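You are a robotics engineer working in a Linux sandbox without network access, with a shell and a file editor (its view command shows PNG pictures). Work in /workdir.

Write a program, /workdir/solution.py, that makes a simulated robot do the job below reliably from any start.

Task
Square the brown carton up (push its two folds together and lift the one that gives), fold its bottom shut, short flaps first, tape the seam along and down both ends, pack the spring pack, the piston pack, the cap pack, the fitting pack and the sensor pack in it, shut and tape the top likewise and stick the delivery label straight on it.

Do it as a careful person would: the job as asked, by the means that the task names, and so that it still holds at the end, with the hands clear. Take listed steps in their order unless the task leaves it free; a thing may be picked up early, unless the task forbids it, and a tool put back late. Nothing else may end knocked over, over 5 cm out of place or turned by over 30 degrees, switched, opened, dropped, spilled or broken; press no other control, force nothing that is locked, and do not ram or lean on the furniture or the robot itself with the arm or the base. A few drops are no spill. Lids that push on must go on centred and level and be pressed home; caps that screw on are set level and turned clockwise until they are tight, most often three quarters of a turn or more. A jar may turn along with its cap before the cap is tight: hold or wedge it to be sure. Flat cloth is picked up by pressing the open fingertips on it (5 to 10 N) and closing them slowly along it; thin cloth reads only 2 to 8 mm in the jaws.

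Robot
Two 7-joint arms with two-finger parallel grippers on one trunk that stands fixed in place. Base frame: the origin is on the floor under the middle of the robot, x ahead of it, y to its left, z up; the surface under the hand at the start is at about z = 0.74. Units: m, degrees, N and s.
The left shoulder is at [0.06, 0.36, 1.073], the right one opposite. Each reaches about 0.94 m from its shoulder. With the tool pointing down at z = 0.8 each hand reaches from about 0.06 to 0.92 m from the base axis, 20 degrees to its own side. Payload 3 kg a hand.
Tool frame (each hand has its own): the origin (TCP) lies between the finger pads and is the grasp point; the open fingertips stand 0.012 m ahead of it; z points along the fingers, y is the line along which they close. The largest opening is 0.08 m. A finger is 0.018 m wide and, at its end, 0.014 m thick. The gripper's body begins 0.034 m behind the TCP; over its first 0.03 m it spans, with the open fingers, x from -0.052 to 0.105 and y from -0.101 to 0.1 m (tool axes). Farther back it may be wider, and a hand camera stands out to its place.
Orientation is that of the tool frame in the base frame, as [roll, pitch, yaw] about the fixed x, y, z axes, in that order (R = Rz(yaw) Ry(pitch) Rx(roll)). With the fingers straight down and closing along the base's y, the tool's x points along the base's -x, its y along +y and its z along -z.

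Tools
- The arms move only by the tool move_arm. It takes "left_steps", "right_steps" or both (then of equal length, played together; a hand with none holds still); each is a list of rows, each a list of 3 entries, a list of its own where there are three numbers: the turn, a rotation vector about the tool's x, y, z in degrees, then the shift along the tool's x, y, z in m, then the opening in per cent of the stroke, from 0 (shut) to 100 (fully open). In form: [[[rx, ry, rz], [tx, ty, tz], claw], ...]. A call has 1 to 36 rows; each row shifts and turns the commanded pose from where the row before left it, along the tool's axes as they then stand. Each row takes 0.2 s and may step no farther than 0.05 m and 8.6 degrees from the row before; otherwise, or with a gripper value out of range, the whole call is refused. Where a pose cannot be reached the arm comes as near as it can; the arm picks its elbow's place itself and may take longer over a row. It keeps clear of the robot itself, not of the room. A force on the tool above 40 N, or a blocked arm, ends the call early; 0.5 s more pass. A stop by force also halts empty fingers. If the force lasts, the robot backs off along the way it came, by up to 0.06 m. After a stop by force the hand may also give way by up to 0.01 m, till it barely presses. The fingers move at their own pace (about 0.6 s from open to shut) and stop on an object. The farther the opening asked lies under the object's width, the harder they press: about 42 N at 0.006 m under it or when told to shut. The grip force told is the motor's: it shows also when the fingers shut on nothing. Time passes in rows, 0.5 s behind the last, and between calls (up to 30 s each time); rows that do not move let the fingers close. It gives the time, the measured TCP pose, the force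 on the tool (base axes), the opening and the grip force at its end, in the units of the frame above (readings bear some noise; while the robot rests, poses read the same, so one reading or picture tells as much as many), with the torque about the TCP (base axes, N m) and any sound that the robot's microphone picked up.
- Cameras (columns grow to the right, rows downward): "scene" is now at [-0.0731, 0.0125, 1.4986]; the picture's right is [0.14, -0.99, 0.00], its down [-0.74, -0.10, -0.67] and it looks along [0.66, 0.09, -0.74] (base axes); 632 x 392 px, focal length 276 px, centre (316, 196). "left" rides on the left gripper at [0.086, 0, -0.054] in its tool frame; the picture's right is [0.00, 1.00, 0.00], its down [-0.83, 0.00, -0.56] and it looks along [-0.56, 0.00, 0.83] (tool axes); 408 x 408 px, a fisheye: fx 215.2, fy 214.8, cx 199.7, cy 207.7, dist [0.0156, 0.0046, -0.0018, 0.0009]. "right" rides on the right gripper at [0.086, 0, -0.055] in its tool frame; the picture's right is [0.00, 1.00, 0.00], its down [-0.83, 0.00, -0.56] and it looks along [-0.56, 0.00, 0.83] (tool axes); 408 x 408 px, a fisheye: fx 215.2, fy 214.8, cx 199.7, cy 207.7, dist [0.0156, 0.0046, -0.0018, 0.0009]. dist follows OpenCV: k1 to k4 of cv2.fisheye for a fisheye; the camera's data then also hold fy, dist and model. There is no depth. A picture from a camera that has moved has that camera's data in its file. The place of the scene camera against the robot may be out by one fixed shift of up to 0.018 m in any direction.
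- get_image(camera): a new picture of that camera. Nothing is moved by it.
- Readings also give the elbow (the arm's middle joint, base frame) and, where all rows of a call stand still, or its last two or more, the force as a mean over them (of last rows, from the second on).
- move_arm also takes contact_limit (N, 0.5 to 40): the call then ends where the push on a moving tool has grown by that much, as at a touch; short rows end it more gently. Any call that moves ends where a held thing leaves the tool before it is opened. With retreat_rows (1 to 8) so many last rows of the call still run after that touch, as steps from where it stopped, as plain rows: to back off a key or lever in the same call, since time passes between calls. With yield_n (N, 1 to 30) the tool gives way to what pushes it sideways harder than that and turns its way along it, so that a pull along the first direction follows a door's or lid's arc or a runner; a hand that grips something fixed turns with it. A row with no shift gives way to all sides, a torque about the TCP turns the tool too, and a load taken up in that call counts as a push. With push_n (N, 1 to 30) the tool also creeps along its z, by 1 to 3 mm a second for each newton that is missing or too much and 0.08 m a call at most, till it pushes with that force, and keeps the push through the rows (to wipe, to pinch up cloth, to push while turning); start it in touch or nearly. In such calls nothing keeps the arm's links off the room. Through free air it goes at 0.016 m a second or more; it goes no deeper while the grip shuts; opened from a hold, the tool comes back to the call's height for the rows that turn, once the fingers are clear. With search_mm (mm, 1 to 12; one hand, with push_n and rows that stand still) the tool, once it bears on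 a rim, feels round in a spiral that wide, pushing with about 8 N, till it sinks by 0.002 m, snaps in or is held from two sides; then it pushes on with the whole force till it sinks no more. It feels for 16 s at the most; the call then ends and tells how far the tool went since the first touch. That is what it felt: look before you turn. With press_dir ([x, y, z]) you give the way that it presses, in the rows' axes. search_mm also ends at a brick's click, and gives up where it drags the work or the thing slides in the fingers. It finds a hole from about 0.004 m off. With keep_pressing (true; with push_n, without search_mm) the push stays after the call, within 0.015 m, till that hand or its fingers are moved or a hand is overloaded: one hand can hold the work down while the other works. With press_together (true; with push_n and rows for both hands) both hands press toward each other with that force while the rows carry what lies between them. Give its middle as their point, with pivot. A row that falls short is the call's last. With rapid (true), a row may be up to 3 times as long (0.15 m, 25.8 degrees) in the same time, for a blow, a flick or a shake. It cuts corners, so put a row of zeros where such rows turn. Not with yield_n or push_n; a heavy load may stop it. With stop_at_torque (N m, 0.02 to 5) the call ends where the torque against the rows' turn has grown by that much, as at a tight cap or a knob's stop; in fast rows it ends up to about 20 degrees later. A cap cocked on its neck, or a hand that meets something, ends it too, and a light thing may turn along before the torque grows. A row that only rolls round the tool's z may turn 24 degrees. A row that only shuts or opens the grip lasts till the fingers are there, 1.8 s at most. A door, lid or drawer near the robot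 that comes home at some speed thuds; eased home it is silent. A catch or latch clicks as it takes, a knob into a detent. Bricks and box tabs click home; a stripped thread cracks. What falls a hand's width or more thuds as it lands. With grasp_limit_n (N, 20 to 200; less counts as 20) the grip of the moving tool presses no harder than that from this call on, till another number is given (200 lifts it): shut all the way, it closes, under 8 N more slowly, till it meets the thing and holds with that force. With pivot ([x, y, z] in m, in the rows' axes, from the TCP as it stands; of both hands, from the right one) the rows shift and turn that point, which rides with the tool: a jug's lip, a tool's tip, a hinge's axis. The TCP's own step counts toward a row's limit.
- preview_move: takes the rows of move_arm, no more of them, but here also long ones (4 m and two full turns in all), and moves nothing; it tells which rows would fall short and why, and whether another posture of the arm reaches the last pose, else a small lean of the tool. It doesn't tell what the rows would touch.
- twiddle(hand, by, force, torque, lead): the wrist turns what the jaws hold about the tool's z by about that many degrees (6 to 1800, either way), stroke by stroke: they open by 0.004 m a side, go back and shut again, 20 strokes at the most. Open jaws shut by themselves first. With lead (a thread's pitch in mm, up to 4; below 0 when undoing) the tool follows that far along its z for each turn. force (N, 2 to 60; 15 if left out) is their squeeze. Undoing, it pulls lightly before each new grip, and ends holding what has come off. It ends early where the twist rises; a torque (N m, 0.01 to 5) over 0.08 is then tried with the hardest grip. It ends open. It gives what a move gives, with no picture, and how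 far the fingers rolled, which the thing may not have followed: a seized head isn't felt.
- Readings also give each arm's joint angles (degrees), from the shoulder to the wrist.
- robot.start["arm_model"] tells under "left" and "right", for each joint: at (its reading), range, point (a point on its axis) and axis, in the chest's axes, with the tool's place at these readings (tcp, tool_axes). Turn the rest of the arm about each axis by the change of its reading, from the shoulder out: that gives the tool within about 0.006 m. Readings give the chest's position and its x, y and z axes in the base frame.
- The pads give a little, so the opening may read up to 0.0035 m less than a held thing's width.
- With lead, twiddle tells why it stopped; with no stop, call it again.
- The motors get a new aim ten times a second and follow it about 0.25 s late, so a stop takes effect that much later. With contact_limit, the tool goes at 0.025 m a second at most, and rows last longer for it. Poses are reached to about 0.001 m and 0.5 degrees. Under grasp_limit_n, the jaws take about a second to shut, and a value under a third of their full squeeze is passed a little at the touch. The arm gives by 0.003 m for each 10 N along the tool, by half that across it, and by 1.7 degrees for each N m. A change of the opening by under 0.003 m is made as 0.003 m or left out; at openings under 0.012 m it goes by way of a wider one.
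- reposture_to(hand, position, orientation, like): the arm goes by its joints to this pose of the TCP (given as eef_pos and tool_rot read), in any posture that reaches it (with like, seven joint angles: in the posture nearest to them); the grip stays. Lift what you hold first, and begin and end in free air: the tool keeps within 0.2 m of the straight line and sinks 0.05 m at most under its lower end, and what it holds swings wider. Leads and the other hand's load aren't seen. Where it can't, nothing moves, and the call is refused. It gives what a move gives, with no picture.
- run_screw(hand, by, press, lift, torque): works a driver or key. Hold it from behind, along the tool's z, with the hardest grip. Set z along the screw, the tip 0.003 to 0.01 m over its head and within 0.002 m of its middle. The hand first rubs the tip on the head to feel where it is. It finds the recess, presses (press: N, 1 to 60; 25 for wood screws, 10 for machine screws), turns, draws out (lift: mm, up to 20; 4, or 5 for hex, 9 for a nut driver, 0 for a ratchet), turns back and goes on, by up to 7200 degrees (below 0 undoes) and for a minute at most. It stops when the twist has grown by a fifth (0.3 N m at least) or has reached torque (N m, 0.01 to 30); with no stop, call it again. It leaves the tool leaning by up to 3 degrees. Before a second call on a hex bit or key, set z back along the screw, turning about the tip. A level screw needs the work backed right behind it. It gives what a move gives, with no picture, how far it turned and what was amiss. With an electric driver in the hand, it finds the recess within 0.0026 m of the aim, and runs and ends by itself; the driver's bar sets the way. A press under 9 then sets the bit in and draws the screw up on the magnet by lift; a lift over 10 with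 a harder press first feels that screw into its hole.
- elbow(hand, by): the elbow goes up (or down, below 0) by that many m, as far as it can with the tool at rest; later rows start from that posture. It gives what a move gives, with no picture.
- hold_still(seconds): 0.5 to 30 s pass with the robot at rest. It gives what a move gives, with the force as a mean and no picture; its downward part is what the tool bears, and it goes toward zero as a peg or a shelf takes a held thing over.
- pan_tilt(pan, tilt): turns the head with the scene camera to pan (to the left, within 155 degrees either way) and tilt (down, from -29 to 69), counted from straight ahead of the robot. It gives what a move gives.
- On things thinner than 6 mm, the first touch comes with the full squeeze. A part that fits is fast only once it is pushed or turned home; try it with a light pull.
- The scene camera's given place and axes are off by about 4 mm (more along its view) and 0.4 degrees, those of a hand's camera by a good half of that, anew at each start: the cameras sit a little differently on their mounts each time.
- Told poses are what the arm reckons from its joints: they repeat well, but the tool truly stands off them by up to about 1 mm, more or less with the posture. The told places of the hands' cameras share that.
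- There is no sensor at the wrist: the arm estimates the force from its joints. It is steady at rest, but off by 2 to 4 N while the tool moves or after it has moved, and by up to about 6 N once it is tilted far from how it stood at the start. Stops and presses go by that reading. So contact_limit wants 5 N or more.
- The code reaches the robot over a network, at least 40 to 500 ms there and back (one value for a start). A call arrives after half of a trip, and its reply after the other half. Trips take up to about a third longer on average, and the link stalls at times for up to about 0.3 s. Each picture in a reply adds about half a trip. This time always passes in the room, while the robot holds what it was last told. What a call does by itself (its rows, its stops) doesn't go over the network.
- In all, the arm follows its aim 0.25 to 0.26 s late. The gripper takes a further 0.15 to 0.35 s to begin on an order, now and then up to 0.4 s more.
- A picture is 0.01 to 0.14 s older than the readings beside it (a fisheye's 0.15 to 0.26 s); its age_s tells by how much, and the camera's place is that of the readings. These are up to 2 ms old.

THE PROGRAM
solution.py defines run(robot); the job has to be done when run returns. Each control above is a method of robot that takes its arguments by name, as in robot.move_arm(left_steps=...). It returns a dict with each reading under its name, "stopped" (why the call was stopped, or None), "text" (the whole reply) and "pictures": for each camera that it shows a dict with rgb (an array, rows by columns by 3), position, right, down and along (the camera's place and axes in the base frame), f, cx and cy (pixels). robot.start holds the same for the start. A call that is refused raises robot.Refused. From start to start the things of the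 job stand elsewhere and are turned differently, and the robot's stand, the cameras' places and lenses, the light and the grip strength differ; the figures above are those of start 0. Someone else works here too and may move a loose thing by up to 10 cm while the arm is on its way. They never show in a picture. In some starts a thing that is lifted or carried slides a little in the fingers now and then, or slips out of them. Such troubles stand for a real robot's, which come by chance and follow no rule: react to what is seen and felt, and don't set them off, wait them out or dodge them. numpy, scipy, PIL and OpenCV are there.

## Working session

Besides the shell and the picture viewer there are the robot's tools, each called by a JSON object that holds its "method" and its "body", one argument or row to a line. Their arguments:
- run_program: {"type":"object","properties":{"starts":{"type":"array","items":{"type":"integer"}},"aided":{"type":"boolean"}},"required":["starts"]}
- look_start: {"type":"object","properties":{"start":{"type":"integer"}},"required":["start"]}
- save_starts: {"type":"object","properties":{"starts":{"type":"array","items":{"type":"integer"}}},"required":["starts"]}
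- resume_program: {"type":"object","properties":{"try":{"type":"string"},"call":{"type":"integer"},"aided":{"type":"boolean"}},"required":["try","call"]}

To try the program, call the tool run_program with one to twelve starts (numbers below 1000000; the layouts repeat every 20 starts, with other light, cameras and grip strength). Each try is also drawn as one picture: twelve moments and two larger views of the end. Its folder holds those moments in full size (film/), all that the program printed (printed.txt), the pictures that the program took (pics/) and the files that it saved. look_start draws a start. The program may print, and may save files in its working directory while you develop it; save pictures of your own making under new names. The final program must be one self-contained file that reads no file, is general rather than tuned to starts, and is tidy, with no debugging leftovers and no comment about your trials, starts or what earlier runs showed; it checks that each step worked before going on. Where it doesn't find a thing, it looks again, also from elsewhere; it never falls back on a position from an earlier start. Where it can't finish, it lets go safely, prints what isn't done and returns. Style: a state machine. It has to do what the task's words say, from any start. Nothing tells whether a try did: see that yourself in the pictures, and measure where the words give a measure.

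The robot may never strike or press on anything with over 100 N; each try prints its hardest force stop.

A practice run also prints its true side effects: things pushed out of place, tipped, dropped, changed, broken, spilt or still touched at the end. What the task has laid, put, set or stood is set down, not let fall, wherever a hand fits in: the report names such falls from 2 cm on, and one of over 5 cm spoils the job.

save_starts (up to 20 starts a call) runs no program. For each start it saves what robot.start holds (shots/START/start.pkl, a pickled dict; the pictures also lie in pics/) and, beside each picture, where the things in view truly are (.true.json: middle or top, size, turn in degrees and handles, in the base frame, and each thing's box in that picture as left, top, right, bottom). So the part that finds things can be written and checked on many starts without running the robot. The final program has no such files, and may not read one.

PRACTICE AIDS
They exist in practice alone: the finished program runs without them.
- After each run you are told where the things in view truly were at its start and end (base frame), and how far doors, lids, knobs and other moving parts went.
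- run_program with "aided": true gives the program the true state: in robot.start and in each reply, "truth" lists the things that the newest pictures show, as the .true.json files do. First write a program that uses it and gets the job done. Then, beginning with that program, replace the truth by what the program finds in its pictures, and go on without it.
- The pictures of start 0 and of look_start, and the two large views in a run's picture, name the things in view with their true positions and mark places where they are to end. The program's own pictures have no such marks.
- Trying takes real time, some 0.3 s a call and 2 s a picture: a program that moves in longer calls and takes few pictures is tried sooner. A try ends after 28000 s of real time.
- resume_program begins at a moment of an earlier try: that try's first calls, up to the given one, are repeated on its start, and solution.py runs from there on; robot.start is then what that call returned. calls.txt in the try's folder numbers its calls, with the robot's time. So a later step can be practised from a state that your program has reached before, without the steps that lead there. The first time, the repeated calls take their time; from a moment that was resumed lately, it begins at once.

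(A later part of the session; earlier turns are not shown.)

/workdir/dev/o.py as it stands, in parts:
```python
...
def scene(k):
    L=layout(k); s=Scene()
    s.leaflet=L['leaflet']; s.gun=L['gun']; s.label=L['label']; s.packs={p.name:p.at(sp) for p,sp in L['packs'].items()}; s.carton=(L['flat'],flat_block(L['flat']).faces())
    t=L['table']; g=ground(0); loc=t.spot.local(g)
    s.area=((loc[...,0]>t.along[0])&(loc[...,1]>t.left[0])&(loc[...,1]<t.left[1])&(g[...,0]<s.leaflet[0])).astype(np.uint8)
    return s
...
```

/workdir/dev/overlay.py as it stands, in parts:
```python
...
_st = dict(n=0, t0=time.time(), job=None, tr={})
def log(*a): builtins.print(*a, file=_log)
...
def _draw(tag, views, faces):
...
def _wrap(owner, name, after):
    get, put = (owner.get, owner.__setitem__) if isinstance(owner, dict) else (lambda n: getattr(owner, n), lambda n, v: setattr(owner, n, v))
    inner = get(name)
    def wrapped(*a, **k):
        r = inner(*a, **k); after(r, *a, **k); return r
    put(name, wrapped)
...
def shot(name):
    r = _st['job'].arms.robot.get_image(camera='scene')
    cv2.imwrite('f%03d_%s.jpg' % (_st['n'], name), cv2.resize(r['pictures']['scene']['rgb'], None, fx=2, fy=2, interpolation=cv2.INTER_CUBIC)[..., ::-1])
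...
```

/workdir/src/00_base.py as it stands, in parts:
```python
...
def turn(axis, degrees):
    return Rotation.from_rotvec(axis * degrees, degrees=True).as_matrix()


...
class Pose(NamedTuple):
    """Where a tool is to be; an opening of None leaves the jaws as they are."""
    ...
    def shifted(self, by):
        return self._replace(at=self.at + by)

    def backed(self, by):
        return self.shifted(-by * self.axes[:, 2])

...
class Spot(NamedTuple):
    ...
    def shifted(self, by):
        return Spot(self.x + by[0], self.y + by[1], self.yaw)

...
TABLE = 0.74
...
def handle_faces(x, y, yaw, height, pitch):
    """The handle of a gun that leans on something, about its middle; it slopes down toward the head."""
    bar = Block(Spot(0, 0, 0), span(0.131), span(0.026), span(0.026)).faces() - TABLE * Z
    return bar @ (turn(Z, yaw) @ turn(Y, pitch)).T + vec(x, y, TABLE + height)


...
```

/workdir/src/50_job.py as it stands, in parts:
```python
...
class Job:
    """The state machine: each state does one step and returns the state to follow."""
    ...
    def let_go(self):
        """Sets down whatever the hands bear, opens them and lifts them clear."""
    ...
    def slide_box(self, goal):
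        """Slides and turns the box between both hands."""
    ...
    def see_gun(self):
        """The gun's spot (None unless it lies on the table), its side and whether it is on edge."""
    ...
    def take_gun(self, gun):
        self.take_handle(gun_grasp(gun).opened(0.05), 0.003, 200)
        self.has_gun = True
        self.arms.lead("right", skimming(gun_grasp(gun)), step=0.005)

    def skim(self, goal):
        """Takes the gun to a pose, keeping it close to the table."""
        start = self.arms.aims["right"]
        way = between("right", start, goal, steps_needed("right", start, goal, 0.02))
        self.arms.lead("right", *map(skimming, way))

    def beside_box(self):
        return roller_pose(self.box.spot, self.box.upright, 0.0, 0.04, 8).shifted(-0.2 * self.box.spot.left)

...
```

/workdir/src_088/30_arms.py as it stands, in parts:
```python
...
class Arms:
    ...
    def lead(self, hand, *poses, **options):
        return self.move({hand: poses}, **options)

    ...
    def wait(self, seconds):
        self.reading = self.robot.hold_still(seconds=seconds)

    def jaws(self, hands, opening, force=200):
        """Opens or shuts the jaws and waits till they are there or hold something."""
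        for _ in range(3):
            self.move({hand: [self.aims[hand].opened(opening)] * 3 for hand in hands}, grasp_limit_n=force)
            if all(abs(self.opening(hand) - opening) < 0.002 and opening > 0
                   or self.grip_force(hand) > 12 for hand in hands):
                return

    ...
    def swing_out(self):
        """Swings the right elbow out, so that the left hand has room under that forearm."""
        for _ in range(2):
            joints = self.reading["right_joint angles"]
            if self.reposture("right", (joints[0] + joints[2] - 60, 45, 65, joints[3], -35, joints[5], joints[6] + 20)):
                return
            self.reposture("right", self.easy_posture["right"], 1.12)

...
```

```bash
cd /workdir && cat > /tmp/x3.py <<'E'
_tape=Job.tape
def stage(job):
    if _st.get('staged'): raise Halt
    _st['staged']=1
    job.slide_box(job.scene.taping)
    box,arms=job.box.spot,job.arms
    gun,*lie=job.see_gun(); arms.swing_out(); job.take_gun(gun); job.skim(job.beside_box())
    p=arms.aims['right']
    p=Pose(p.at-0.0*box.left+0.02*Z, turn(box.along,-14)@p.axes)
    arms.lead('right',p); arms.lead('right',p.shifted(-0.07*Z),contact_limit=7)
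    job.has_gun=False
    arms.jaws(['right'],0.08); arms.wait(1.5)
    arms.lead('right',arms.aims['right'].backed(0.06)); shot('staged')
    job.let_go()
    return job.restore_gun
stage.__name__='tape'; Job.tape=stage
_wrap(G,'find_handle',lambda r,views:(log('   SEE handle',r),r and _draw('handle',views,[handle_faces(r[0][0],r[0][1],math.degrees(math.atan2(r[1][1],r[1][0])),r[0][2]-TABLE,-math.degrees(math.asin(r[1][2])))])))
E
./build resume=088_start225:187 trouble=2 extra=/tmp/x3.py halt="name=='check_seam'" >/dev/null
```

```text
(no output)
```

{"method": "resume_program", "body": {
  "try": "088_start225",
  "call": 187,
  "aided": true
}}

```text
start 225: the program ran to its end; ended at 547 s after 73 calls; force stops 0; side effects: none; picture: runs/091_start225/film.png
truly, at the start (base frame, m): brown carton middle [0.488, -0.217, 0.742], turned -75.0 degrees; spring pack middle [0.439, -0.04, 0.756], turned 156.0 degrees; brown carton inside top [0.445, -0.228, 0.823], turned -75.0 degrees; piston pack middle [0.486, 0.193, 0.755], turned 164.0 degrees; cap pack middle [0.749, -0.13, 0.761], turned -96.0 degrees; fitting pack middle [0.537, 0.084, 0.755], turned 114.0 degrees; sensor pack middle [0.696, -0.014, 0.758], turned 164.0 degrees; delivery label middle [0.674, 0.149, 0.815], turned -98.0 degrees; brown carton back wall middle [0.529, -0.372, 0.751], turned to 178.0 degrees (shut 90.0, open 0.0); brown carton back bottom flap middle [0.441, -0.395, 0.751], turned to 0.0 degrees (shut 90.0, open 0.0); brown carton back top flap middle [0.617, -0.348, 0.751], turned to 0.0 degrees (shut 90.0, open 0.0); label feeder middle [0.7, 0.145, 0.777], turned -98.0 degrees; red tape gun middle [0.594, -0.578, 0.769], turned 5.0 degrees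; brown carton front bottom flap middle [0.4, -0.24, 0.742], turned to 0.0 degrees (shut 90.0, open 0.0); brown carton front top flap middle [0.576, -0.194, 0.742], turned to 0.0 degrees (shut 90.0, open 0.0); brown carton left wall middle [0.478, -0.178, 0.748], turned to 2.0 degrees (shut 90.0, open 0.0)
truly, at the end (base frame, m): brown carton middle [0.605, -0.248, 0.871], turned 15.0 degrees; spring pack middle [0.44, 0.069, 0.756], turned -175.0 degrees; brown carton inside top [0.585, -0.169, 0.916], turned 15.0 degrees; piston pack middle [0.486, 0.193, 0.755], turned 164.0 degrees; cap pack middle [0.82, 0.231, 0.761], turned -96.0 degrees; fitting pack middle [0.542, 0.089, 0.755], turned 83.0 degrees; sensor pack middle [0.763, 0.008, 0.758], turned 74.0 degrees; delivery label middle [0.674, 0.149, 0.815], turned -98.0 degrees; red tape gun middle [0.593, -0.575, 0.769], turned 6.0 degrees; brown carton front bottom flap middle [0.598, -0.221, 0.952], turned to 42.8 degrees (shut 90.0, open 0.0); brown carton front top flap middle [0.606, -0.249, 0.78], turned to -1.4 degrees (shut 90.0, open 0.0); label feeder middle [0.7, 0.145, 0.777], turned -98.0 degrees; brown carton left bottom flap middle [0.506, -0.189, 0.921], turned to 86.5 degrees (shut 90.0, open 0.0); brown carton back bottom flap middle [0.571, -0.117, 0.952], turned to 43.4 degrees (shut 90.0, open 0.0); brown carton left wall middle [0.467, -0.199, 0.871], turned to 89.9 degrees (shut 90.0, open 0.0); brown carton back wall middle [0.564, -0.09, 0.871], turned to 90.1 degrees (shut 90.0, open 0.0)
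truly, parts that move: brown carton back wall turns from 90 (shut) to 0 (open) degrees: 178 at the start, 90.1 to 178 on the way, 90.1 at the end; brown carton back bottom flap turns from 90 (shut) to 0 (open) degrees: 0 at the start, 0 to 84.3 on the way, 43.4 at the end; brown carton back top flap turns from 90 (shut) to 0 (open) degrees: 0 at the start, -1.1 to 1.6 on the way, 1.6 at the end; brown carton front bottom flap turns from 90 (shut) to 0 (open) degrees: 0 at the start, -46.7 to 83.7 on the way, 42.8 at the end; brown carton front top flap turns from 90 (shut) to 0 (open) degrees: 0 at the start, -1.4 to 1 on the way, -1.4 at the end; brown carton left wall turns from 90 (shut) to 0 (open) degrees: 2 at the start, 2 to 89.9 on the way, 89.9 at the end; brown carton left bottom flap turns from 90 (shut) to 0 (open) degrees: 82.1 at the start, 82.1 to 89.6 on the way, 86.5 at the end; brown carton right bottom flap turns from 90 (shut) to 0 (open) degrees: 88.4 at the start, 86.5 to 89.6 on the way, 86.5 at the end
[239] Trouble in state restore_gun: the fingers met something on their way to the tape gun
[260] halted
[260] real 241 s
```

```bash
cd /workdir; ./lg 091 205 330 | cut -c1-220 | grep -v "go>travel" | head -90; ls runs/091*/ | grep jpg
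```

```text
# /workdir/runs/091_start225
205 438s go_both>travel:2679 L(555,-125,926)F(0,2,-4) R(557,-335,926)
206 442s slide_box:2679 L(562,-103,926) R(637,-299,926) C=(626,-278,871)y21t90
207 446s go_both>travel:2679 L(481,-134,1140)F(2,2,-5) R(555,-329,1141)
208 452s reposture_to ease>reposture:2679 R(555,-329,1141)
 SEE carton (600,-202)y20.9 (88.7,48.1,44.3,86.0,81.0) q0.95
 SEE gun (590,-579)y4.5 (1, False)
215 463s reposture_to swing_out>reposture:2681 R(556,-595,936)
217 467s take_handle>feel_way:2681 R(555,-597,767)
218 469s grip>jaws:2681 R(555,-597,767) o21.9/41N red_tape_gun=(594,-576,769)y4
219 471s take_gun:2681 R(555,-598,791)F(-1,1,-6) o21.9/41N red_tape_gun=(594,-576,793)y4
220 476s skim:2681 R(678,-384,962)F(0,-0,-4) o21.9/41N red_tape_gun=(700,-376,924)y22t90
221 477s :2684 R(678,-383,982)F(0,2,-4) o21.9/41N red_tape_gun=(704,-384,946)y-38t76
222 480s :2684 R(678,-383,934) miss22/0 o21.9/41N q(-53,55,50,86,12,83,51) STOP row 2 (right hand): touch red_tape_gun=(704,-385,898)y-39t76 
223 482s jaws:2686 R(678,-384,934) C=(606,-259,871)y16t90 red_tape_gun=(510,-468,769)y-44
224 484s hold_still wait:2686
225 486s :2687 R(695,-433,965)
227 487s let_go>release:2688 L(481,-134,1140)F(2,1,-3) R(702,-457,980)F(-1,4,0)
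==== restore_gun (call 230, real 170 s)
 SEE gun (508,-471)y-45.0 (1, False)
 SEE gun (508,-470)y-45.0 (1, False)
238 512s take_handle>feel_way:2232 R(473,-456,774) miss8/1 STOP row 1 (right hand): the arm was blocked (forearm on something outside); the commanded pose is now t {'the right forearm leant on something, up to 45 N': '',
!!!! Trouble in state restore_gun: the fingers met something on their way to the tape gun
240 513s release:1774 L(500,260,1100) R(466,-450,803) {'hardest press of base, trunk or arm so far': '45 N'} C_right_B=86
==== restore_gun (call 243, real 202 s)
 SEE gun (508,-471)y-45.0 (1, False)
 SEE gun (508,-471)y-44.9 (1, False)
251 532s take_handle>feel_way:2232 R(470,-456,767) {'hardest press of base, trunk or arm so far': '45 N'}
252 534s grip>jaws:2232 R(470,-456,766) o21.9/41N {'hardest press of base, trunk or arm so far': '45 N'} red_tape_gun=(509,-470,769)y-45
253 536s take_gun:2232 R(470,-456,791)F(1,0,-5) o21.9/42N {'hardest press of base, trunk or arm so far': '45 N'} red_tape_gun=(509,-470,794)y-45
254 539s return_gun>skim:2233 R(556,-597,792)F(-2,1,-6) o21.9/41N {'hardest press of base, trunk or arm so far': '45 N'} red_tape_gun=(593,-575,795)y6t1
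255 541s return_gun:2233 R(556,-597,766) o21.9/40N STOP row 1 (right hand): touch {'hardest press of base, trunk or arm so far': '45 N'} red_tape_gun=(593,-575,769)y6
256 543s return_gun>jaws:2233 R(556,-596,766) {'hardest press of base, trunk or arm so far': '45 N'}
257 544s return_gun:2233 R(557,-596,897) {'hardest press of base, trunk or arm so far': '45 N'}
==== restore_gun (call 257, real 237 s)
 SEE gun (589,-576)y5.1 (1, False)
==== check_seam (call 260, real 241 s)
!!!! halted
!!!! real 241 s
f192_carton.jpg
f203_carton.jpg
f211_carton.jpg
f214_gun.jpg
f226_staged.jpg
f233_gun.jpg
f236_gun.jpg
f239_trouble.jpg
f246_gun.jpg
f249_gun.jpg
f260_gun.jpg
```

View /workdir/runs/091_start225/f239_trouble.jpg

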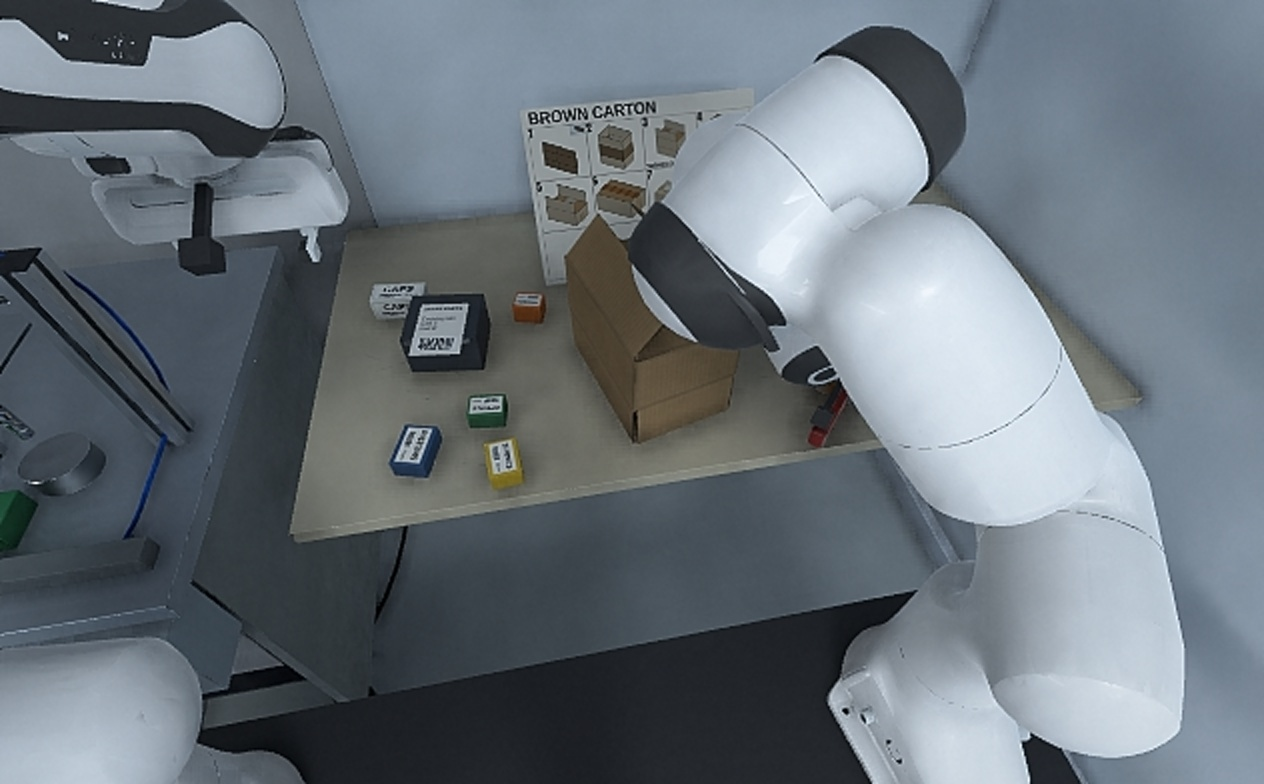

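```bash
cd /workdir && grep -E "^(22[7-9]|23[0-9]|24[0-9]|25[01]) " runs/091_start225/log.txt | cut -c1-330; grep -l "leant on" runs/0[78]*/log.txt
```

```text
227 487s  let_go>release:2688 L(481,-134,1140)F(2,1,-3) R(702,-457,980)F(-1,4,0) 
228 490s  let_go>go>travel:2688 L(500,261,1100)F(3,0,-3) carton_leaflet=(937,-235,873)y-89
229 494s  let_go>go>travel:2688 R(500,-500,1101) label_feeder=(700,145,777)y-98
230 495s  let_go>go>travel:2688 L(500,260,1100) 
231 498s  see_gun>gun_views>go>travel:2225 R(556,-597,936) 
232 498s  see_gun>gun_views>look:2225 R(556,-597,936) 
233 -1s get_image right see_gun>gun_views>look:2225 
234 505s  see_gun>go>travel:2225 R(472,-435,1020) 
235 506s  see_gun>look:2225 R(472,-435,1020) 
236 -1s get_image right see_gun>look:2225 
237 510s  take_gun>take_handle>go>travel:2232 R(470,-455,807) 
238 512s  take_gun>take_handle>feel_way:2232 R(473,-456,774) miss8/1 STOP stopped in row 1 (right hand): the arm was blocked (forearm on something outside); the commanded pose is now t {'the right forearm leant on something, up to 45 N': '', 'hardest press of base, trunk or arm so far': '45 N'} C=(605,-248,871)y15t90 C_front_T=-
239 -1s get_image scene :2643 
240 513s  release:1774 L(500,260,1100) R(466,-450,803) {'hardest press of base, trunk or arm so far': '45 N'} C_right_B=86
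241 515s  go>travel:1774 L(500,260,1100) {'hardest press of base, trunk or arm so far': '45 N'} 
242 518s  go>travel:1774 R(500,-500,1100) {'hardest press of base, trunk or arm so far': '45 N'} C_back_B=43
243 519s  go>travel:1774 L(500,260,1100) {'hardest press of base, trunk or arm so far': '45 N'} 
244 521s  see_gun>gun_views>go>travel:2225 R(557,-596,937) {'hardest press of base, trunk or arm so far': '45 N'} 
245 522s  see_gun>gun_views>look:2225 R(557,-596,937) {'hardest press of base, trunk or arm so far': '45 N'} 
246 -1s get_image right see_gun>gun_views>look:2225 
247 525s  see_gun>go>travel:2225 R(473,-435,1020) {'hardest press of base, trunk or arm so far': '45 N'} 
248 526s  see_gun>look:2225 R(473,-435,1020) {'hardest press of base, trunk or arm so far': '45 N'} 
249 -1s get_image right see_gun>look:2225 
250 530s  take_gun>take_handle>go>travel:2232 R(470,-456,807) {'hardest press of base, trunk or arm so far': '45 N'} 
251 532s  take_gun>take_handle>feel_way:2232 R(470,-456,767) {'hardest press of base, trunk or arm so far': '45 N'} 
```

```bash
cd /workdir
./build final && wc -l solution.py && timeout 400 python3 dev/mock.py 3 2>&1 | tail -5; ./build final
```

```text
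2546 solution.py
Trouble in state shut: the left flap got away
Trouble in state shut: the left flap got away
Trouble in state shut: the left flap got away
Not done: folding its bottom shut, taping its bottom, packing, folding its top shut, taping its top, sticking the label on
sim 287 calls 120 pics 34
```

{"method": "run_program", "body": {
  "starts": [240,241,242,243,244,245,246,247,248,249,250,251],
  "aided": false
}}

```text
start 240: the program ran to its end; ended at 1114 s after 520 calls; force stops 0; side effects: none; picture: runs/092_start240/film.png
truly, at the start (base frame, m): brown carton middle [0.575, -0.09, 0.742], turned -90.0 degrees; spring pack middle [0.46, 0.203, 0.756], turned -167.0 degrees; brown carton inside top [0.53, -0.09, 0.823], turned -90.0 degrees; piston pack middle [0.478, 0.272, 0.755], turned -2.0 degrees; cap pack middle [0.558, 0.215, 0.761], turned -88.0 degrees; fitting pack middle [0.587, 0.091, 0.755], turned -94.0 degrees; sensor pack middle [0.688, 0.087, 0.758], turned -177.0 degrees; delivery label middle [0.665, 0.215, 0.815], turned -90.0 degrees; label feeder middle [0.691, 0.215, 0.777], turned -90.0 degrees; brown carton back wall middle [0.575, -0.25, 0.751], turned to 178.0 degrees (shut 90.0, open 0.0); brown carton back top flap middle [0.666, -0.25, 0.751], turned to 0.0 degrees (shut 90.0, open 0.0); brown carton back bottom flap middle [0.484, -0.25, 0.751], turned to 0.0 degrees (shut 90.0, open 0.0); brown carton front top flap middle [0.666, -0.09, 0.742], turned to 0.0 degrees (shut 90.0, open 0.0); brown carton left wall middle [0.575, -0.05, 0.748], turned to 2.0 degrees (shut 90.0, open 0.0); brown carton front bottom flap middle [0.484, -0.09, 0.742], turned to 0.0 degrees (shut 90.0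, open 0.0); brown carton left top flap middle [0.662, -0.05, 0.748], turned to 0.0 degrees (shut 90.0, open 0.0)
truly, at the end (base frame, m): brown carton middle [0.585, -0.261, 0.792], turned -180.0 degrees; delivery label middle [0.581, -0.216, 0.845], turned -90.0 degrees; red tape gun middle [0.597, -0.475, 0.769], turned 5.0 degrees; label feeder middle [0.691, 0.215, 0.777], turned -90.0 degrees; brown carton front top flap middle [0.585, -0.221, 0.843], turned to 90.1 degrees (shut 90.0, open 0.0); brown carton right top flap middle [0.501, -0.178, 0.839], turned to 89.8 degrees (shut 90.0, open 0.0); brown carton right wall middle [0.46, -0.18, 0.792], turned to 87.7 degrees (shut 90.0, open 0.0)
truly, parts that move: brown carton back wall turns from 90 (shut) to 0 (open) degrees: 178 at the start, 46.8 to 178 on the way, 92.3 at the end; brown carton back top flap turns from 90 (shut) to 0 (open) degrees: 0 at the start, -85.6 to 90.3 on the way, 90.1 at the end; brown carton back bottom flap turns from 90 (shut) to 0 (open) degrees: 0 at the start, -90.3 to 90.3 on the way, 90 at the end; brown carton front top flap turns from 90 (shut) to 0 (open) degrees: 0 at the start, -83 to 90.3 on the way, 90.1 at the end; brown carton left wall turns from 90 (shut) to 0 (open) degrees: 2 at the start, 2 to 133.2 on the way, 87.7 at the end; brown carton front bottom flap turns from 90 (shut) to 0 (open) degrees: 0 at the start, -90.4 to 90.3 on the way, 90 at the end; brown carton left top flap turns from 90 (shut) to 0 (open) degrees: 0 at the start, -1.5 to 90.5 on the way, 89.8 at the end; brown carton left bottom flap turns from 90 (shut) to 0 (open) degrees: 0 at the start, 0 to 92.2 on the way, 89.7 at the end
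The job is done.

start 241: the program ran to its end; ended at 656 s after 354 calls; force stops 0; side effects: none; picture: runs/092_start241/film.png
truly, at the start (base frame, m): brown carton middle [0.725, -0.19, 0.742], turned -90.0 degrees; spring pack middle [0.617, 0.024, 0.756], turned -76.0 degrees; brown carton inside top [0.68, -0.19, 0.823], turned -90.0 degrees; piston pack middle [0.62, 0.175, 0.755], turned 30.0 degrees; cap pack middle [0.726, 0.119, 0.761], turned 89.0 degrees; fitting pack middle [0.705, 0.005, 0.755], turned -95.0 degrees; sensor pack middle [0.84, -0.021, 0.758], turned -89.0 degrees; delivery label middle [0.815, 0.115, 0.815], turned -90.0 degrees; brown carton front bottom flap middle [0.634, -0.19, 0.742], turned to 0.0 degrees (shut 90.0, open 0.0); brown carton back bottom flap middle [0.634, -0.35, 0.751], turned to 0.0 degrees (shut 90.0, open 0.0); brown carton left bottom flap middle [0.638, -0.15, 0.748], turned to 0.0 degrees (shut 90.0, open 0.0); brown carton back wall middle [0.725, -0.35, 0.751], turned to 178.0 degrees (shut 90.0, open 0.0); brown carton left wall middle [0.725, -0.15, 0.748], turned to 2.0 degrees (shut 90.0, open 0.0); brown carton front top flap middle [0.816, -0.19, 0.742], turned to 0.0 degrees (shut 90.0, open 0.0); brown carton left top flap middle [0.812, -0.15, 0.748], turned to 0.0 degrees (shut 90.0, open 0.0); brown carton back top flap middle [0.816, -0.35, 0.751], turned to 0.0 degrees (shut 90.0, open 0.0)
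truly, at the end (base frame, m): brown carton middle [0.642, -0.207, 0.871], turned 1.0 degrees; spring pack middle [0.679, 0.252, 0.756], turned -70.0 degrees; brown carton inside top [0.641, -0.126, 0.916], turned 1.0 degrees; piston pack middle [0.594, 0.151, 0.755], turned 30.0 degrees; cap pack middle [0.579, 0.268, 0.761], turned 90.0 degrees; fitting pack middle [0.781, 0.232, 0.755], turned -94.0 degrees; sensor pack middle [0.701, 0.168, 0.758], turned -61.0 degrees; delivery label middle [0.815, 0.115, 0.815], turned -90.0 degrees; brown carton front bottom flap middle [0.643, -0.235, 0.952], turned to -42.8 degrees (shut 90.0, open 0.0); brown carton back bottom flap middle [0.648, -0.016, 0.952], turned to -43.3 degrees (shut 90.0, open 0.0); brown carton back wall middle [0.649, -0.044, 0.871], turned to 93.4 degrees (shut 90.0, open 0.0); brown carton left bottom flap middle [0.559, -0.129, 0.938], turned to 60.7 degrees (shut 90.0, open 0.0); red tape gun middle [0.743, -0.578, 0.769], turned 5.0 degrees; brown carton left wall middle [0.524, -0.127, 0.871], turned to 86.6 degrees (shut 90.0, open 0.0)
truly, parts that move: brown carton front bottom flap turns from 90 (shut) to 0 (open) degrees: 0 at the start, -90.4 to 0.1 on the way, -42.8 at the end; brown carton back bottom flap turns from 90 (shut) to 0 (open) degrees: 0 at the start, -90.2 to 0.4 on the way, -43.3 at the end; brown carton left bottom flap turns from 90 (shut) to 0 (open) degrees: 0 at the start, 0 to 107.4 on the way, 60.7 at the end; brown carton back wall turns from 90 (shut) to 0 (open) degrees: 178 at the start, 46.9 to 178 on the way, 93.4 at the end; brown carton left wall turns from 90 (shut) to 0 (open) degrees: 2 at the start, 2 to 133.1 on the way, 86.6 at the end; brown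 carton front top flap turns from 90 (shut) to 0 (open) degrees: 0 at the start, 0 to 1.5 on the way, 1.1 at the end; brown carton left top flap turns from 90 (shut) to 0 (open) degrees: 0 at the start, 0 to 0 on the way, 0 at the end; brown carton back top flap turns from 90 (shut) to 0 (open) degrees: 0 at the start, -0.2 to 1.6 on the way, 0.2 at the end
Trouble in state clear: the jaws did not close on what they were to hold
Trouble in state clear: stopped in row 4 (left hand): the held thing left the tool; the commanded pose is now the measured one
Trouble in state shut: the hand found nothing to bear down on
Trouble in state shut: the left flap got away
Trouble in state crease: the fingers found nothing to press on
Trouble in state crease: the fingers found nothing to press on
Trouble in state crease: the fingers found nothing to press on
Not done: folding its bottom shut, taping its bottom, packing, folding its top shut, taping its top, sticking the label on

start 242: the program ran to its end; ended at 1227 s after 589 calls; force stops 0; side effects: none; picture: runs/092_start242/film.png
truly, at the start (base frame, m): brown carton middle [0.615, -0.161, 0.742], turned -86.0 degrees; spring pack middle [0.501, -0.001, 0.756], turned -85.0 degrees; brown carton inside top [0.571, -0.163, 0.823], turned -86.0 degrees; piston pack middle [0.496, 0.17, 0.755], turned 104.0 degrees; cap pack middle [0.633, 0.18, 0.761], turned -95.0 degrees; fitting pack middle [0.62, 0.019, 0.755], turned 17.0 degrees; sensor pack middle [0.813, 0.016, 0.758], turned -169.0 degrees; delivery label middle [0.729, 0.196, 0.815], turned -90.0 degrees; brown carton front bottom flap middle [0.524, -0.166, 0.742], turned to 0.0 degrees (shut 90.0, open 0.0); brown carton left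 bottom flap middle [0.525, -0.126, 0.748], turned to 0.0 degrees (shut 90.0, open 0.0); brown carton back bottom flap middle [0.534, -0.326, 0.751], turned to 0.0 degrees (shut 90.0, open 0.0); brown carton left wall middle [0.613, -0.12, 0.748], turned to 2.0 degrees (shut 90.0, open 0.0); brown carton back wall middle [0.625, -0.32, 0.751], turned to 178.0 degrees (shut 90.0, open 0.0); brown carton front top flap middle [0.706, -0.155, 0.742], turned to 0.0 degrees (shut 90.0, open 0.0); brown carton left top flap middle [0.7, -0.115, 0.748], turned to 0.0 degrees (shut 90.0, open 0.0); brown carton back top flap middle [0.717, -0.314, 0.751], turned to 0.0 degrees (shut 90.0, open 0.0)
truly, at the end (base frame, m): brown carton middle [0.582, -0.261, 0.792], turned -180.0 degrees; delivery label middle [0.579, -0.218, 0.845], turned -90.0 degrees; red tape gun middle [0.648, -0.528, 0.769], turned 6.0 degrees; brown carton front top flap middle [0.582, -0.22, 0.843], turned to 90.1 degrees (shut 90.0, open 0.0); brown carton right top flap middle [0.498, -0.178, 0.839], turned to 89.8 degrees (shut 90.0, open 0.0); label feeder middle [0.755, 0.196, 0.777], turned -90.0 degrees; brown carton right wall middle [0.457, -0.179, 0.792], turned to 87.7 degrees (shut 90.0, open 0.0)
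truly, parts that move: brown carton front bottom flap turns from 90 (shut) to 0 (open) degrees: 0 at the start, -90.4 to 90.3 on the way, 90 at the end; brown carton left bottom flap turns from 90 (shut) to 0 (open) degrees: 0 at the start, 0 to 90.8 on the way, 89.7 at the end; brown carton back bottom flap turns from 90 (shut) to 0 (open) degrees: 0 at the start, -90 to 90.3 on the way, 90 at the end; brown carton left wall turns from 90 (shut) to 0 (open) degrees: 2 at the start, 2 to 133.1 on the way, 87.7 at the end; brown carton back wall turns from 90 (shut) to 0 (open) degrees: 178 at the start, 46.9 to 178 on the way, 92.3 at the end; brown carton front top flap turns from 90 (shut) to 0 (open) degrees: 0 at the start, -84.2 to 90.3 on the way, 90.1 at the end; brown carton left top flap turns from 90 (shut) to 0 (open) degrees: 0 at the start, -1.5 to 90.7 on the way, 89.8 at the end; brown carton back top flap turns from 90 (shut) to 0 (open) degrees: 0 at the start, -86.6 to 90.3 on the way, 90.1 at the end
Trouble in state clear: the fingers found nothing to press on
Trouble in state pack: stopped in row 16 (left hand): the held thing left the tool; the commanded pose is now the measured one
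Trouble in state tape: the tape does not stick
The job is done.

start 243: the program ran to its end; ended at 1055 s after 502 calls; force stops 0; side effects: none; picture: runs/092_start243/film.png
truly, at the start (base frame, m): brown carton middle [0.725, -0.14, 0.742], turned -90.0 degrees; spring pack middle [0.632, 0.024, 0.756], turned -13.0 degrees; brown carton inside top [0.68, -0.14, 0.823], turned -90.0 degrees; piston pack middle [0.573, 0.126, 0.755], turned 92.0 degrees; cap pack middle [0.701, 0.253, 0.761], turned 88.0 degrees; fitting pack middle [0.616, 0.244, 0.755], turned -95.0 degrees; sensor pack middle [0.863, 0.054, 0.758], turned 173.0 degrees; delivery label middle [0.815, 0.165, 0.815], turned -90.0 degrees; brown carton back bottom flap middle [0.634, -0.3, 0.751], turned to 0.0 degrees (shut 90.0, open 0.0); brown carton back wall middle [0.725, -0.3, 0.751], turned to 178.0 degrees (shut 90.0, open 0.0); brown carton front bottom flap middle [0.634, -0.14, 0.742], turned to 0.0 degrees (shut 90.0, open 0.0); brown carton left bottom flap middle [0.638, -0.1, 0.748], turned to 0.0 degrees (shut 90.0, open 0.0); brown carton back top flap middle [0.816, -0.3, 0.751], turned to 0.0 degrees (shut 90.0, open 0.0); label feeder middle [0.841, 0.165, 0.777], turned -90.0 degrees; brown carton left wall middle [0.725, -0.1, 0.748], turned to 2.0 degrees (shut 90.0, open 0.0); red tape gun middle [0.744, -0.528, 0.769], turned 5.0 degrees
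truly, at the end (base frame, m): brown carton middle [0.645, -0.202, 0.792], turned -180.0 degrees; delivery label middle [0.642, -0.155, 0.845], turned -90.0 degrees; red tape gun middle [0.746, -0.53, 0.769], turned 5.0 degrees; brown carton front top flap middle [0.645, -0.162, 0.843], turned to 90.1 degrees (shut 90.0, open 0.0); brown carton back top flap middle [0.644, -0.079, 0.843], turned to 90.1 degrees (shut 90.0, open 0.0)
truly, parts that move: brown carton back bottom flap turns from 90 (shut) to 0 (open) degrees: 0 at the start, -89.8 to 90.3 on the way, 90 at the end; brown carton back wall turns from 90 (shut) to 0 (open) degrees: 178 at the start, 46.6 to 178 on the way, 90.2 at the end; brown carton front bottom flap turns from 90 (shut) to 0 (open) degrees: 0 at the start, -90.1 to 90.3 on the way, 90 at the end; brown carton left bottom flap turns from 90 (shut) to 0 (open) degrees: 0 at the start, -0.1 to 91.9 on the way, 89.7 at the end; brown carton back top flap turns from 90 (shut) to 0 (open) degrees: 0 at the start, -88.8 to 90.3 on the way, 90.1 at the end; brown carton left wall turns from 90 (shut) to 0 (open) degrees: 2 at the start, 2 to 133.4 on the way, 89.8 at the end; brown carton left top flap turns from 90 (shut) to 0 (open) degrees: 0 at the start, -1.5 to 90.3 on the way, 89.8 at the end; brown carton front top flap turns from 90 (shut) to 0 (open) degrees: 0 at the start, -87.3 to 90.3 on the way, 90.1 at the end
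The job is done.

start 244: the program ran to its end; ended at 988 s after 442 calls; force stops 0; side effects: none; picture: runs/092_start244/film.png
truly, at the start (base frame, m): brown carton middle [0.626, -0.078, 0.742], turned -83.0 degrees; spring pack middle [0.544, 0.136, 0.756], turned -92.0 degrees; brown carton inside top [0.581, -0.084, 0.823], turned -83.0 degrees; piston pack middle [0.558, 0.247, 0.755], turned -7.0 degrees; cap pack middle [0.678, 0.334, 0.761], turned -5.0 degrees; fitting pack middle [0.667, 0.191, 0.755], turned 125.0 degrees; sensor pack middle [0.8, 0.081, 0.758], turned -12.0 degrees; delivery label middle [0.804, 0.301, 0.815], turned -105.0 degrees; brown carton back wall middle [0.645, -0.237, 0.751], turned to 178.0 degrees (shut 90.0, open 0.0); brown carton left wall middle [0.621, -0.039, 0.748], turned to 2.0 degrees (shut 90.0, open 0.0); brown carton front bottom flap middle [0.535, -0.089, 0.742], turned to 0.0 degrees (shut 90.0, open 0.0); brown carton back bottom flap middle [0.554, -0.248, 0.751], turned to 0.0 degrees (shut 90.0, open 0.0); brown carton left bottom flap middle [0.534, -0.049, 0.748], turned to 0.0 degrees (shut 90.0, open 0.0); brown carton front top flap middle [0.716, -0.067, 0.742], turned to 0.0 degrees (shut 90.0, open 0.0); brown carton back top flap middle [0.736, -0.226, 0.751], turned to 0.0 degrees (shut 90.0, open 0.0); brown carton left top flap middle [0.708, -0.028, 0.748], turned to 0.0 degrees (shut 90.0, open 0.0)
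truly, at the end (base frame, m): brown carton middle [0.595, -0.262, 0.792], turned -180.0 degrees; delivery label middle [0.594, -0.215, 0.845], turned -90.0 degrees; brown carton front top flap middle [0.595, -0.221, 0.843], turned to 90.0 degrees (shut 90.0, open 0.0); red tape gun middle [0.698, -0.426, 0.769], turned 5.0 degrees; brown carton right top flap middle [0.51, -0.179, 0.839], turned to 89.7 degrees (shut 90.0, open 0.0); brown carton right wall middle [0.47, -0.181, 0.792], turned to 87.7 degrees (shut 90.0, open 0.0)
truly, parts that move: brown carton back wall turns from 90 (shut) to 0 (open) degrees: 178 at the start, 46.6 to 178 on the way, 92.3 at the end; brown carton left wall turns from 90 (shut) to 0 (open) degrees: 2 at the start, 2 to 133.4 on the way, 87.7 at the end; brown carton front bottom flap turns from 90 (shut) to 0 (open) degrees: 0 at the start, -90.1 to 90.3 on the way, 90 at the end; brown carton back bottom flap turns from 90 (shut) to 0 (open) degrees: 0 at the start, -89.8 to 90.3 on the way, 90 at the end; brown carton left bottom flap turns from 90 (shut) to 0 (open) degrees: 0 at the start, 0 to 92.3 on the way, 89.7 at the end; brown carton front top flap turns from 90 (shut) to 0 (open) degrees: 0 at the start, -84.5 to 90.1 on the way, 90 at the end; brown carton back top flap turns from 90 (shut) to 0 (open) degrees: 0 at the start, -87.4 to 90.2 on the way, 90 at the end; brown carton left top flap turns from 90 (shut) to 0 (open) degrees: 0 at the start, -3.7 to 90.3 on the way, 89.7 at the end
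The job is done.

start 245: the program ran to its end; ended at 1054 s after 511 calls; force stops 0; side effects: none; picture: runs/092_start245/film.png
truly, at the start (base frame, m): brown carton middle [0.488, -0.217, 0.742], turned -75.0 degrees; spring pack middle [0.439, -0.04, 0.756], turned 156.0 degrees; brown carton inside top [0.445, -0.228, 0.823], turned -75.0 degrees; piston pack middle [0.486, 0.193, 0.755], turned 164.0 degrees; cap pack middle [0.749, -0.13, 0.761], turned -96.0 degrees; fitting pack middle [0.537, 0.084, 0.755], turned 114.0 degrees; sensor pack middle [0.696, -0.014, 0.758], turned 164.0 degrees; delivery label middle [0.674, 0.149, 0.815], turned -98.0 degrees; brown carton back bottom flap middle [0.441, -0.395, 0.751], turned to 0.0 degrees (shut 90.0, open 0.0); label feeder middle [0.7, 0.145, 0.777], turned -98.0 degrees; brown carton back wall middle [0.529, -0.372, 0.751], turned to 178.0 degrees (shut 90.0, open 0.0); brown carton front bottom flap middle [0.4, -0.24, 0.742], turned to 0.0 degrees (shut 90.0, open 0.0); brown carton left bottom flap middle [0.393, -0.2, 0.748], turned to 0.0 degrees (shut 90.0, open 0.0); brown carton back top flap middle [0.617, -0.348, 0.751], turned to 0.0 degrees (shut 90.0, open 0.0); brown carton left wall middle [0.478, -0.178, 0.748], turned to 2.0 degrees (shut 90.0, open 0.0); brown carton front top flap middle [0.576, -0.194, 0.742], turned to 0.0 degrees (shut 90.0, open 0.0)
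truly, at the end (base frame, m): brown carton middle [0.556, -0.293, 0.792], turned -180.0 degrees; delivery label middle [0.555, -0.248, 0.845], turned -91.0 degrees; red tape gun middle [0.594, -0.58, 0.769], turned 6.0 degrees; brown carton front top flap middle [0.556, -0.252, 0.843], turned to 90.1 degrees (shut 90.0, open 0.0); brown carton right top flap middle [0.472, -0.21, 0.839], turned to 89.8 degrees (shut 90.0, open 0.0); label feeder middle [0.7, 0.145, 0.777], turned -98.0 degrees; brown carton back top flap middle [0.55, -0.17, 0.843], turned to 90.1 degrees (shut 90.0, open 0.0); brown carton right wall middle [0.431, -0.211, 0.792], turned to 87.9 degrees (shut 90.0, open 0.0)
truly, parts that move: brown carton back bottom flap turns from 90 (shut) to 0 (open) degrees: 0 at the start, -89.9 to 90.3 on the way, 90 at the end; brown carton back wall turns from 90 (shut) to 0 (open) degrees: 178 at the start, 46.5 to 178 on the way, 92.1 at the end; brown carton front bottom flap turns from 90 (shut) to 0 (open) degrees: 0 at the start, -90.1 to 90.3 on the way, 90 at the end; brown carton left bottom flap turns from 90 (shut) to 0 (open) degrees: 0 at the start, -0.1 to 91.6 on the way, 89.7 at the end; brown carton back top flap turns from 90 (shut) to 0 (open) degrees: 0 at the start, -88.7 to 90.3 on the way, 90.1 at the end; brown carton left wall turns from 90 (shut) to 0 (open) degrees: 2 at the start, 2 to 133.5 on the way, 87.9 at the end; brown carton front top flap turns from 90 (shut) to 0 (open) degrees: 0 at the start, -88 to 90.3 on the way, 90.1 at the end; brown carton left top flap turns from 90 (shut) to 0 (open) degrees: 0 at the start, -2.9 to 90.5 on the way, 89.8 at the end
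The job is done.

start 246: the program ran to its end; ended at 1076 s after 496 calls; force stops 0; side effects: none; picture: runs/092_start246/film.png
truly, at the start (base frame, m): brown carton middle [0.675, -0.24, 0.742], turned -90.0 degrees; spring pack middle [0.702, -0.047, 0.756], turned -79.0 degrees; brown carton inside top [0.63, -0.24, 0.823], turned -90.0 degrees; piston pack middle [0.57, 0.065, 0.755], turned -93.0 degrees; cap pack middle [0.658, 0.065, 0.761], turned -88.0 degrees; fitting pack middle [0.833, -0.071, 0.755], turned -179.0 degrees; sensor pack middle [0.558, 0.151, 0.758], turned -112.0 degrees; delivery label middle [0.765, 0.065, 0.815], turned -90.0 degrees; brown carton back bottom flap middle [0.584, -0.4, 0.751], turned to 0.0 degrees (shut 90.0, open 0.0); brown carton front bottom flap middle [0.584, -0.24, 0.742], turned to 0.0 degrees (shut 90.0, open 0.0); brown carton left bottom flap middle [0.588, -0.2, 0.748], turned to 0.0 degrees (shut 90.0, open 0.0); brown carton back wall middle [0.675, -0.4, 0.751], turned to 178.0 degrees (shut 90.0, open 0.0); brown carton left wall middle [0.675, -0.2, 0.748], turned to 2.0 degrees (shut 90.0, open 0.0); brown carton back top flap middle [0.766, -0.4, 0.751], turned to 0.0 degrees (shut 90.0, open 0.0); brown carton front top flap middle [0.766, -0.24, 0.742], turned to 0.0 degrees (shut 90.0, open 0.0); brown carton left top flap middle [0.762, -0.2, 0.748], turned to 0.0 degrees (shut 90.0, open 0.0)
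truly, at the end (base frame, m): brown carton middle [0.591, -0.262, 0.792], turned -180.0 degrees; delivery label middle [0.589, -0.215, 0.845], turned -90.0 degrees; brown carton front top flap middle [0.591, -0.222, 0.843], turned to 90.1 degrees (shut 90.0, open 0.0); brown carton right top flap middle [0.51, -0.181, 0.839], turned to 89.8 degrees (shut 90.0, open 0.0); red tape gun middle [0.697, -0.627, 0.769], turned 6.0 degrees; brown carton right wall middle [0.469, -0.181, 0.792], turned to 89.8 degrees (shut 90.0, open 0.0)
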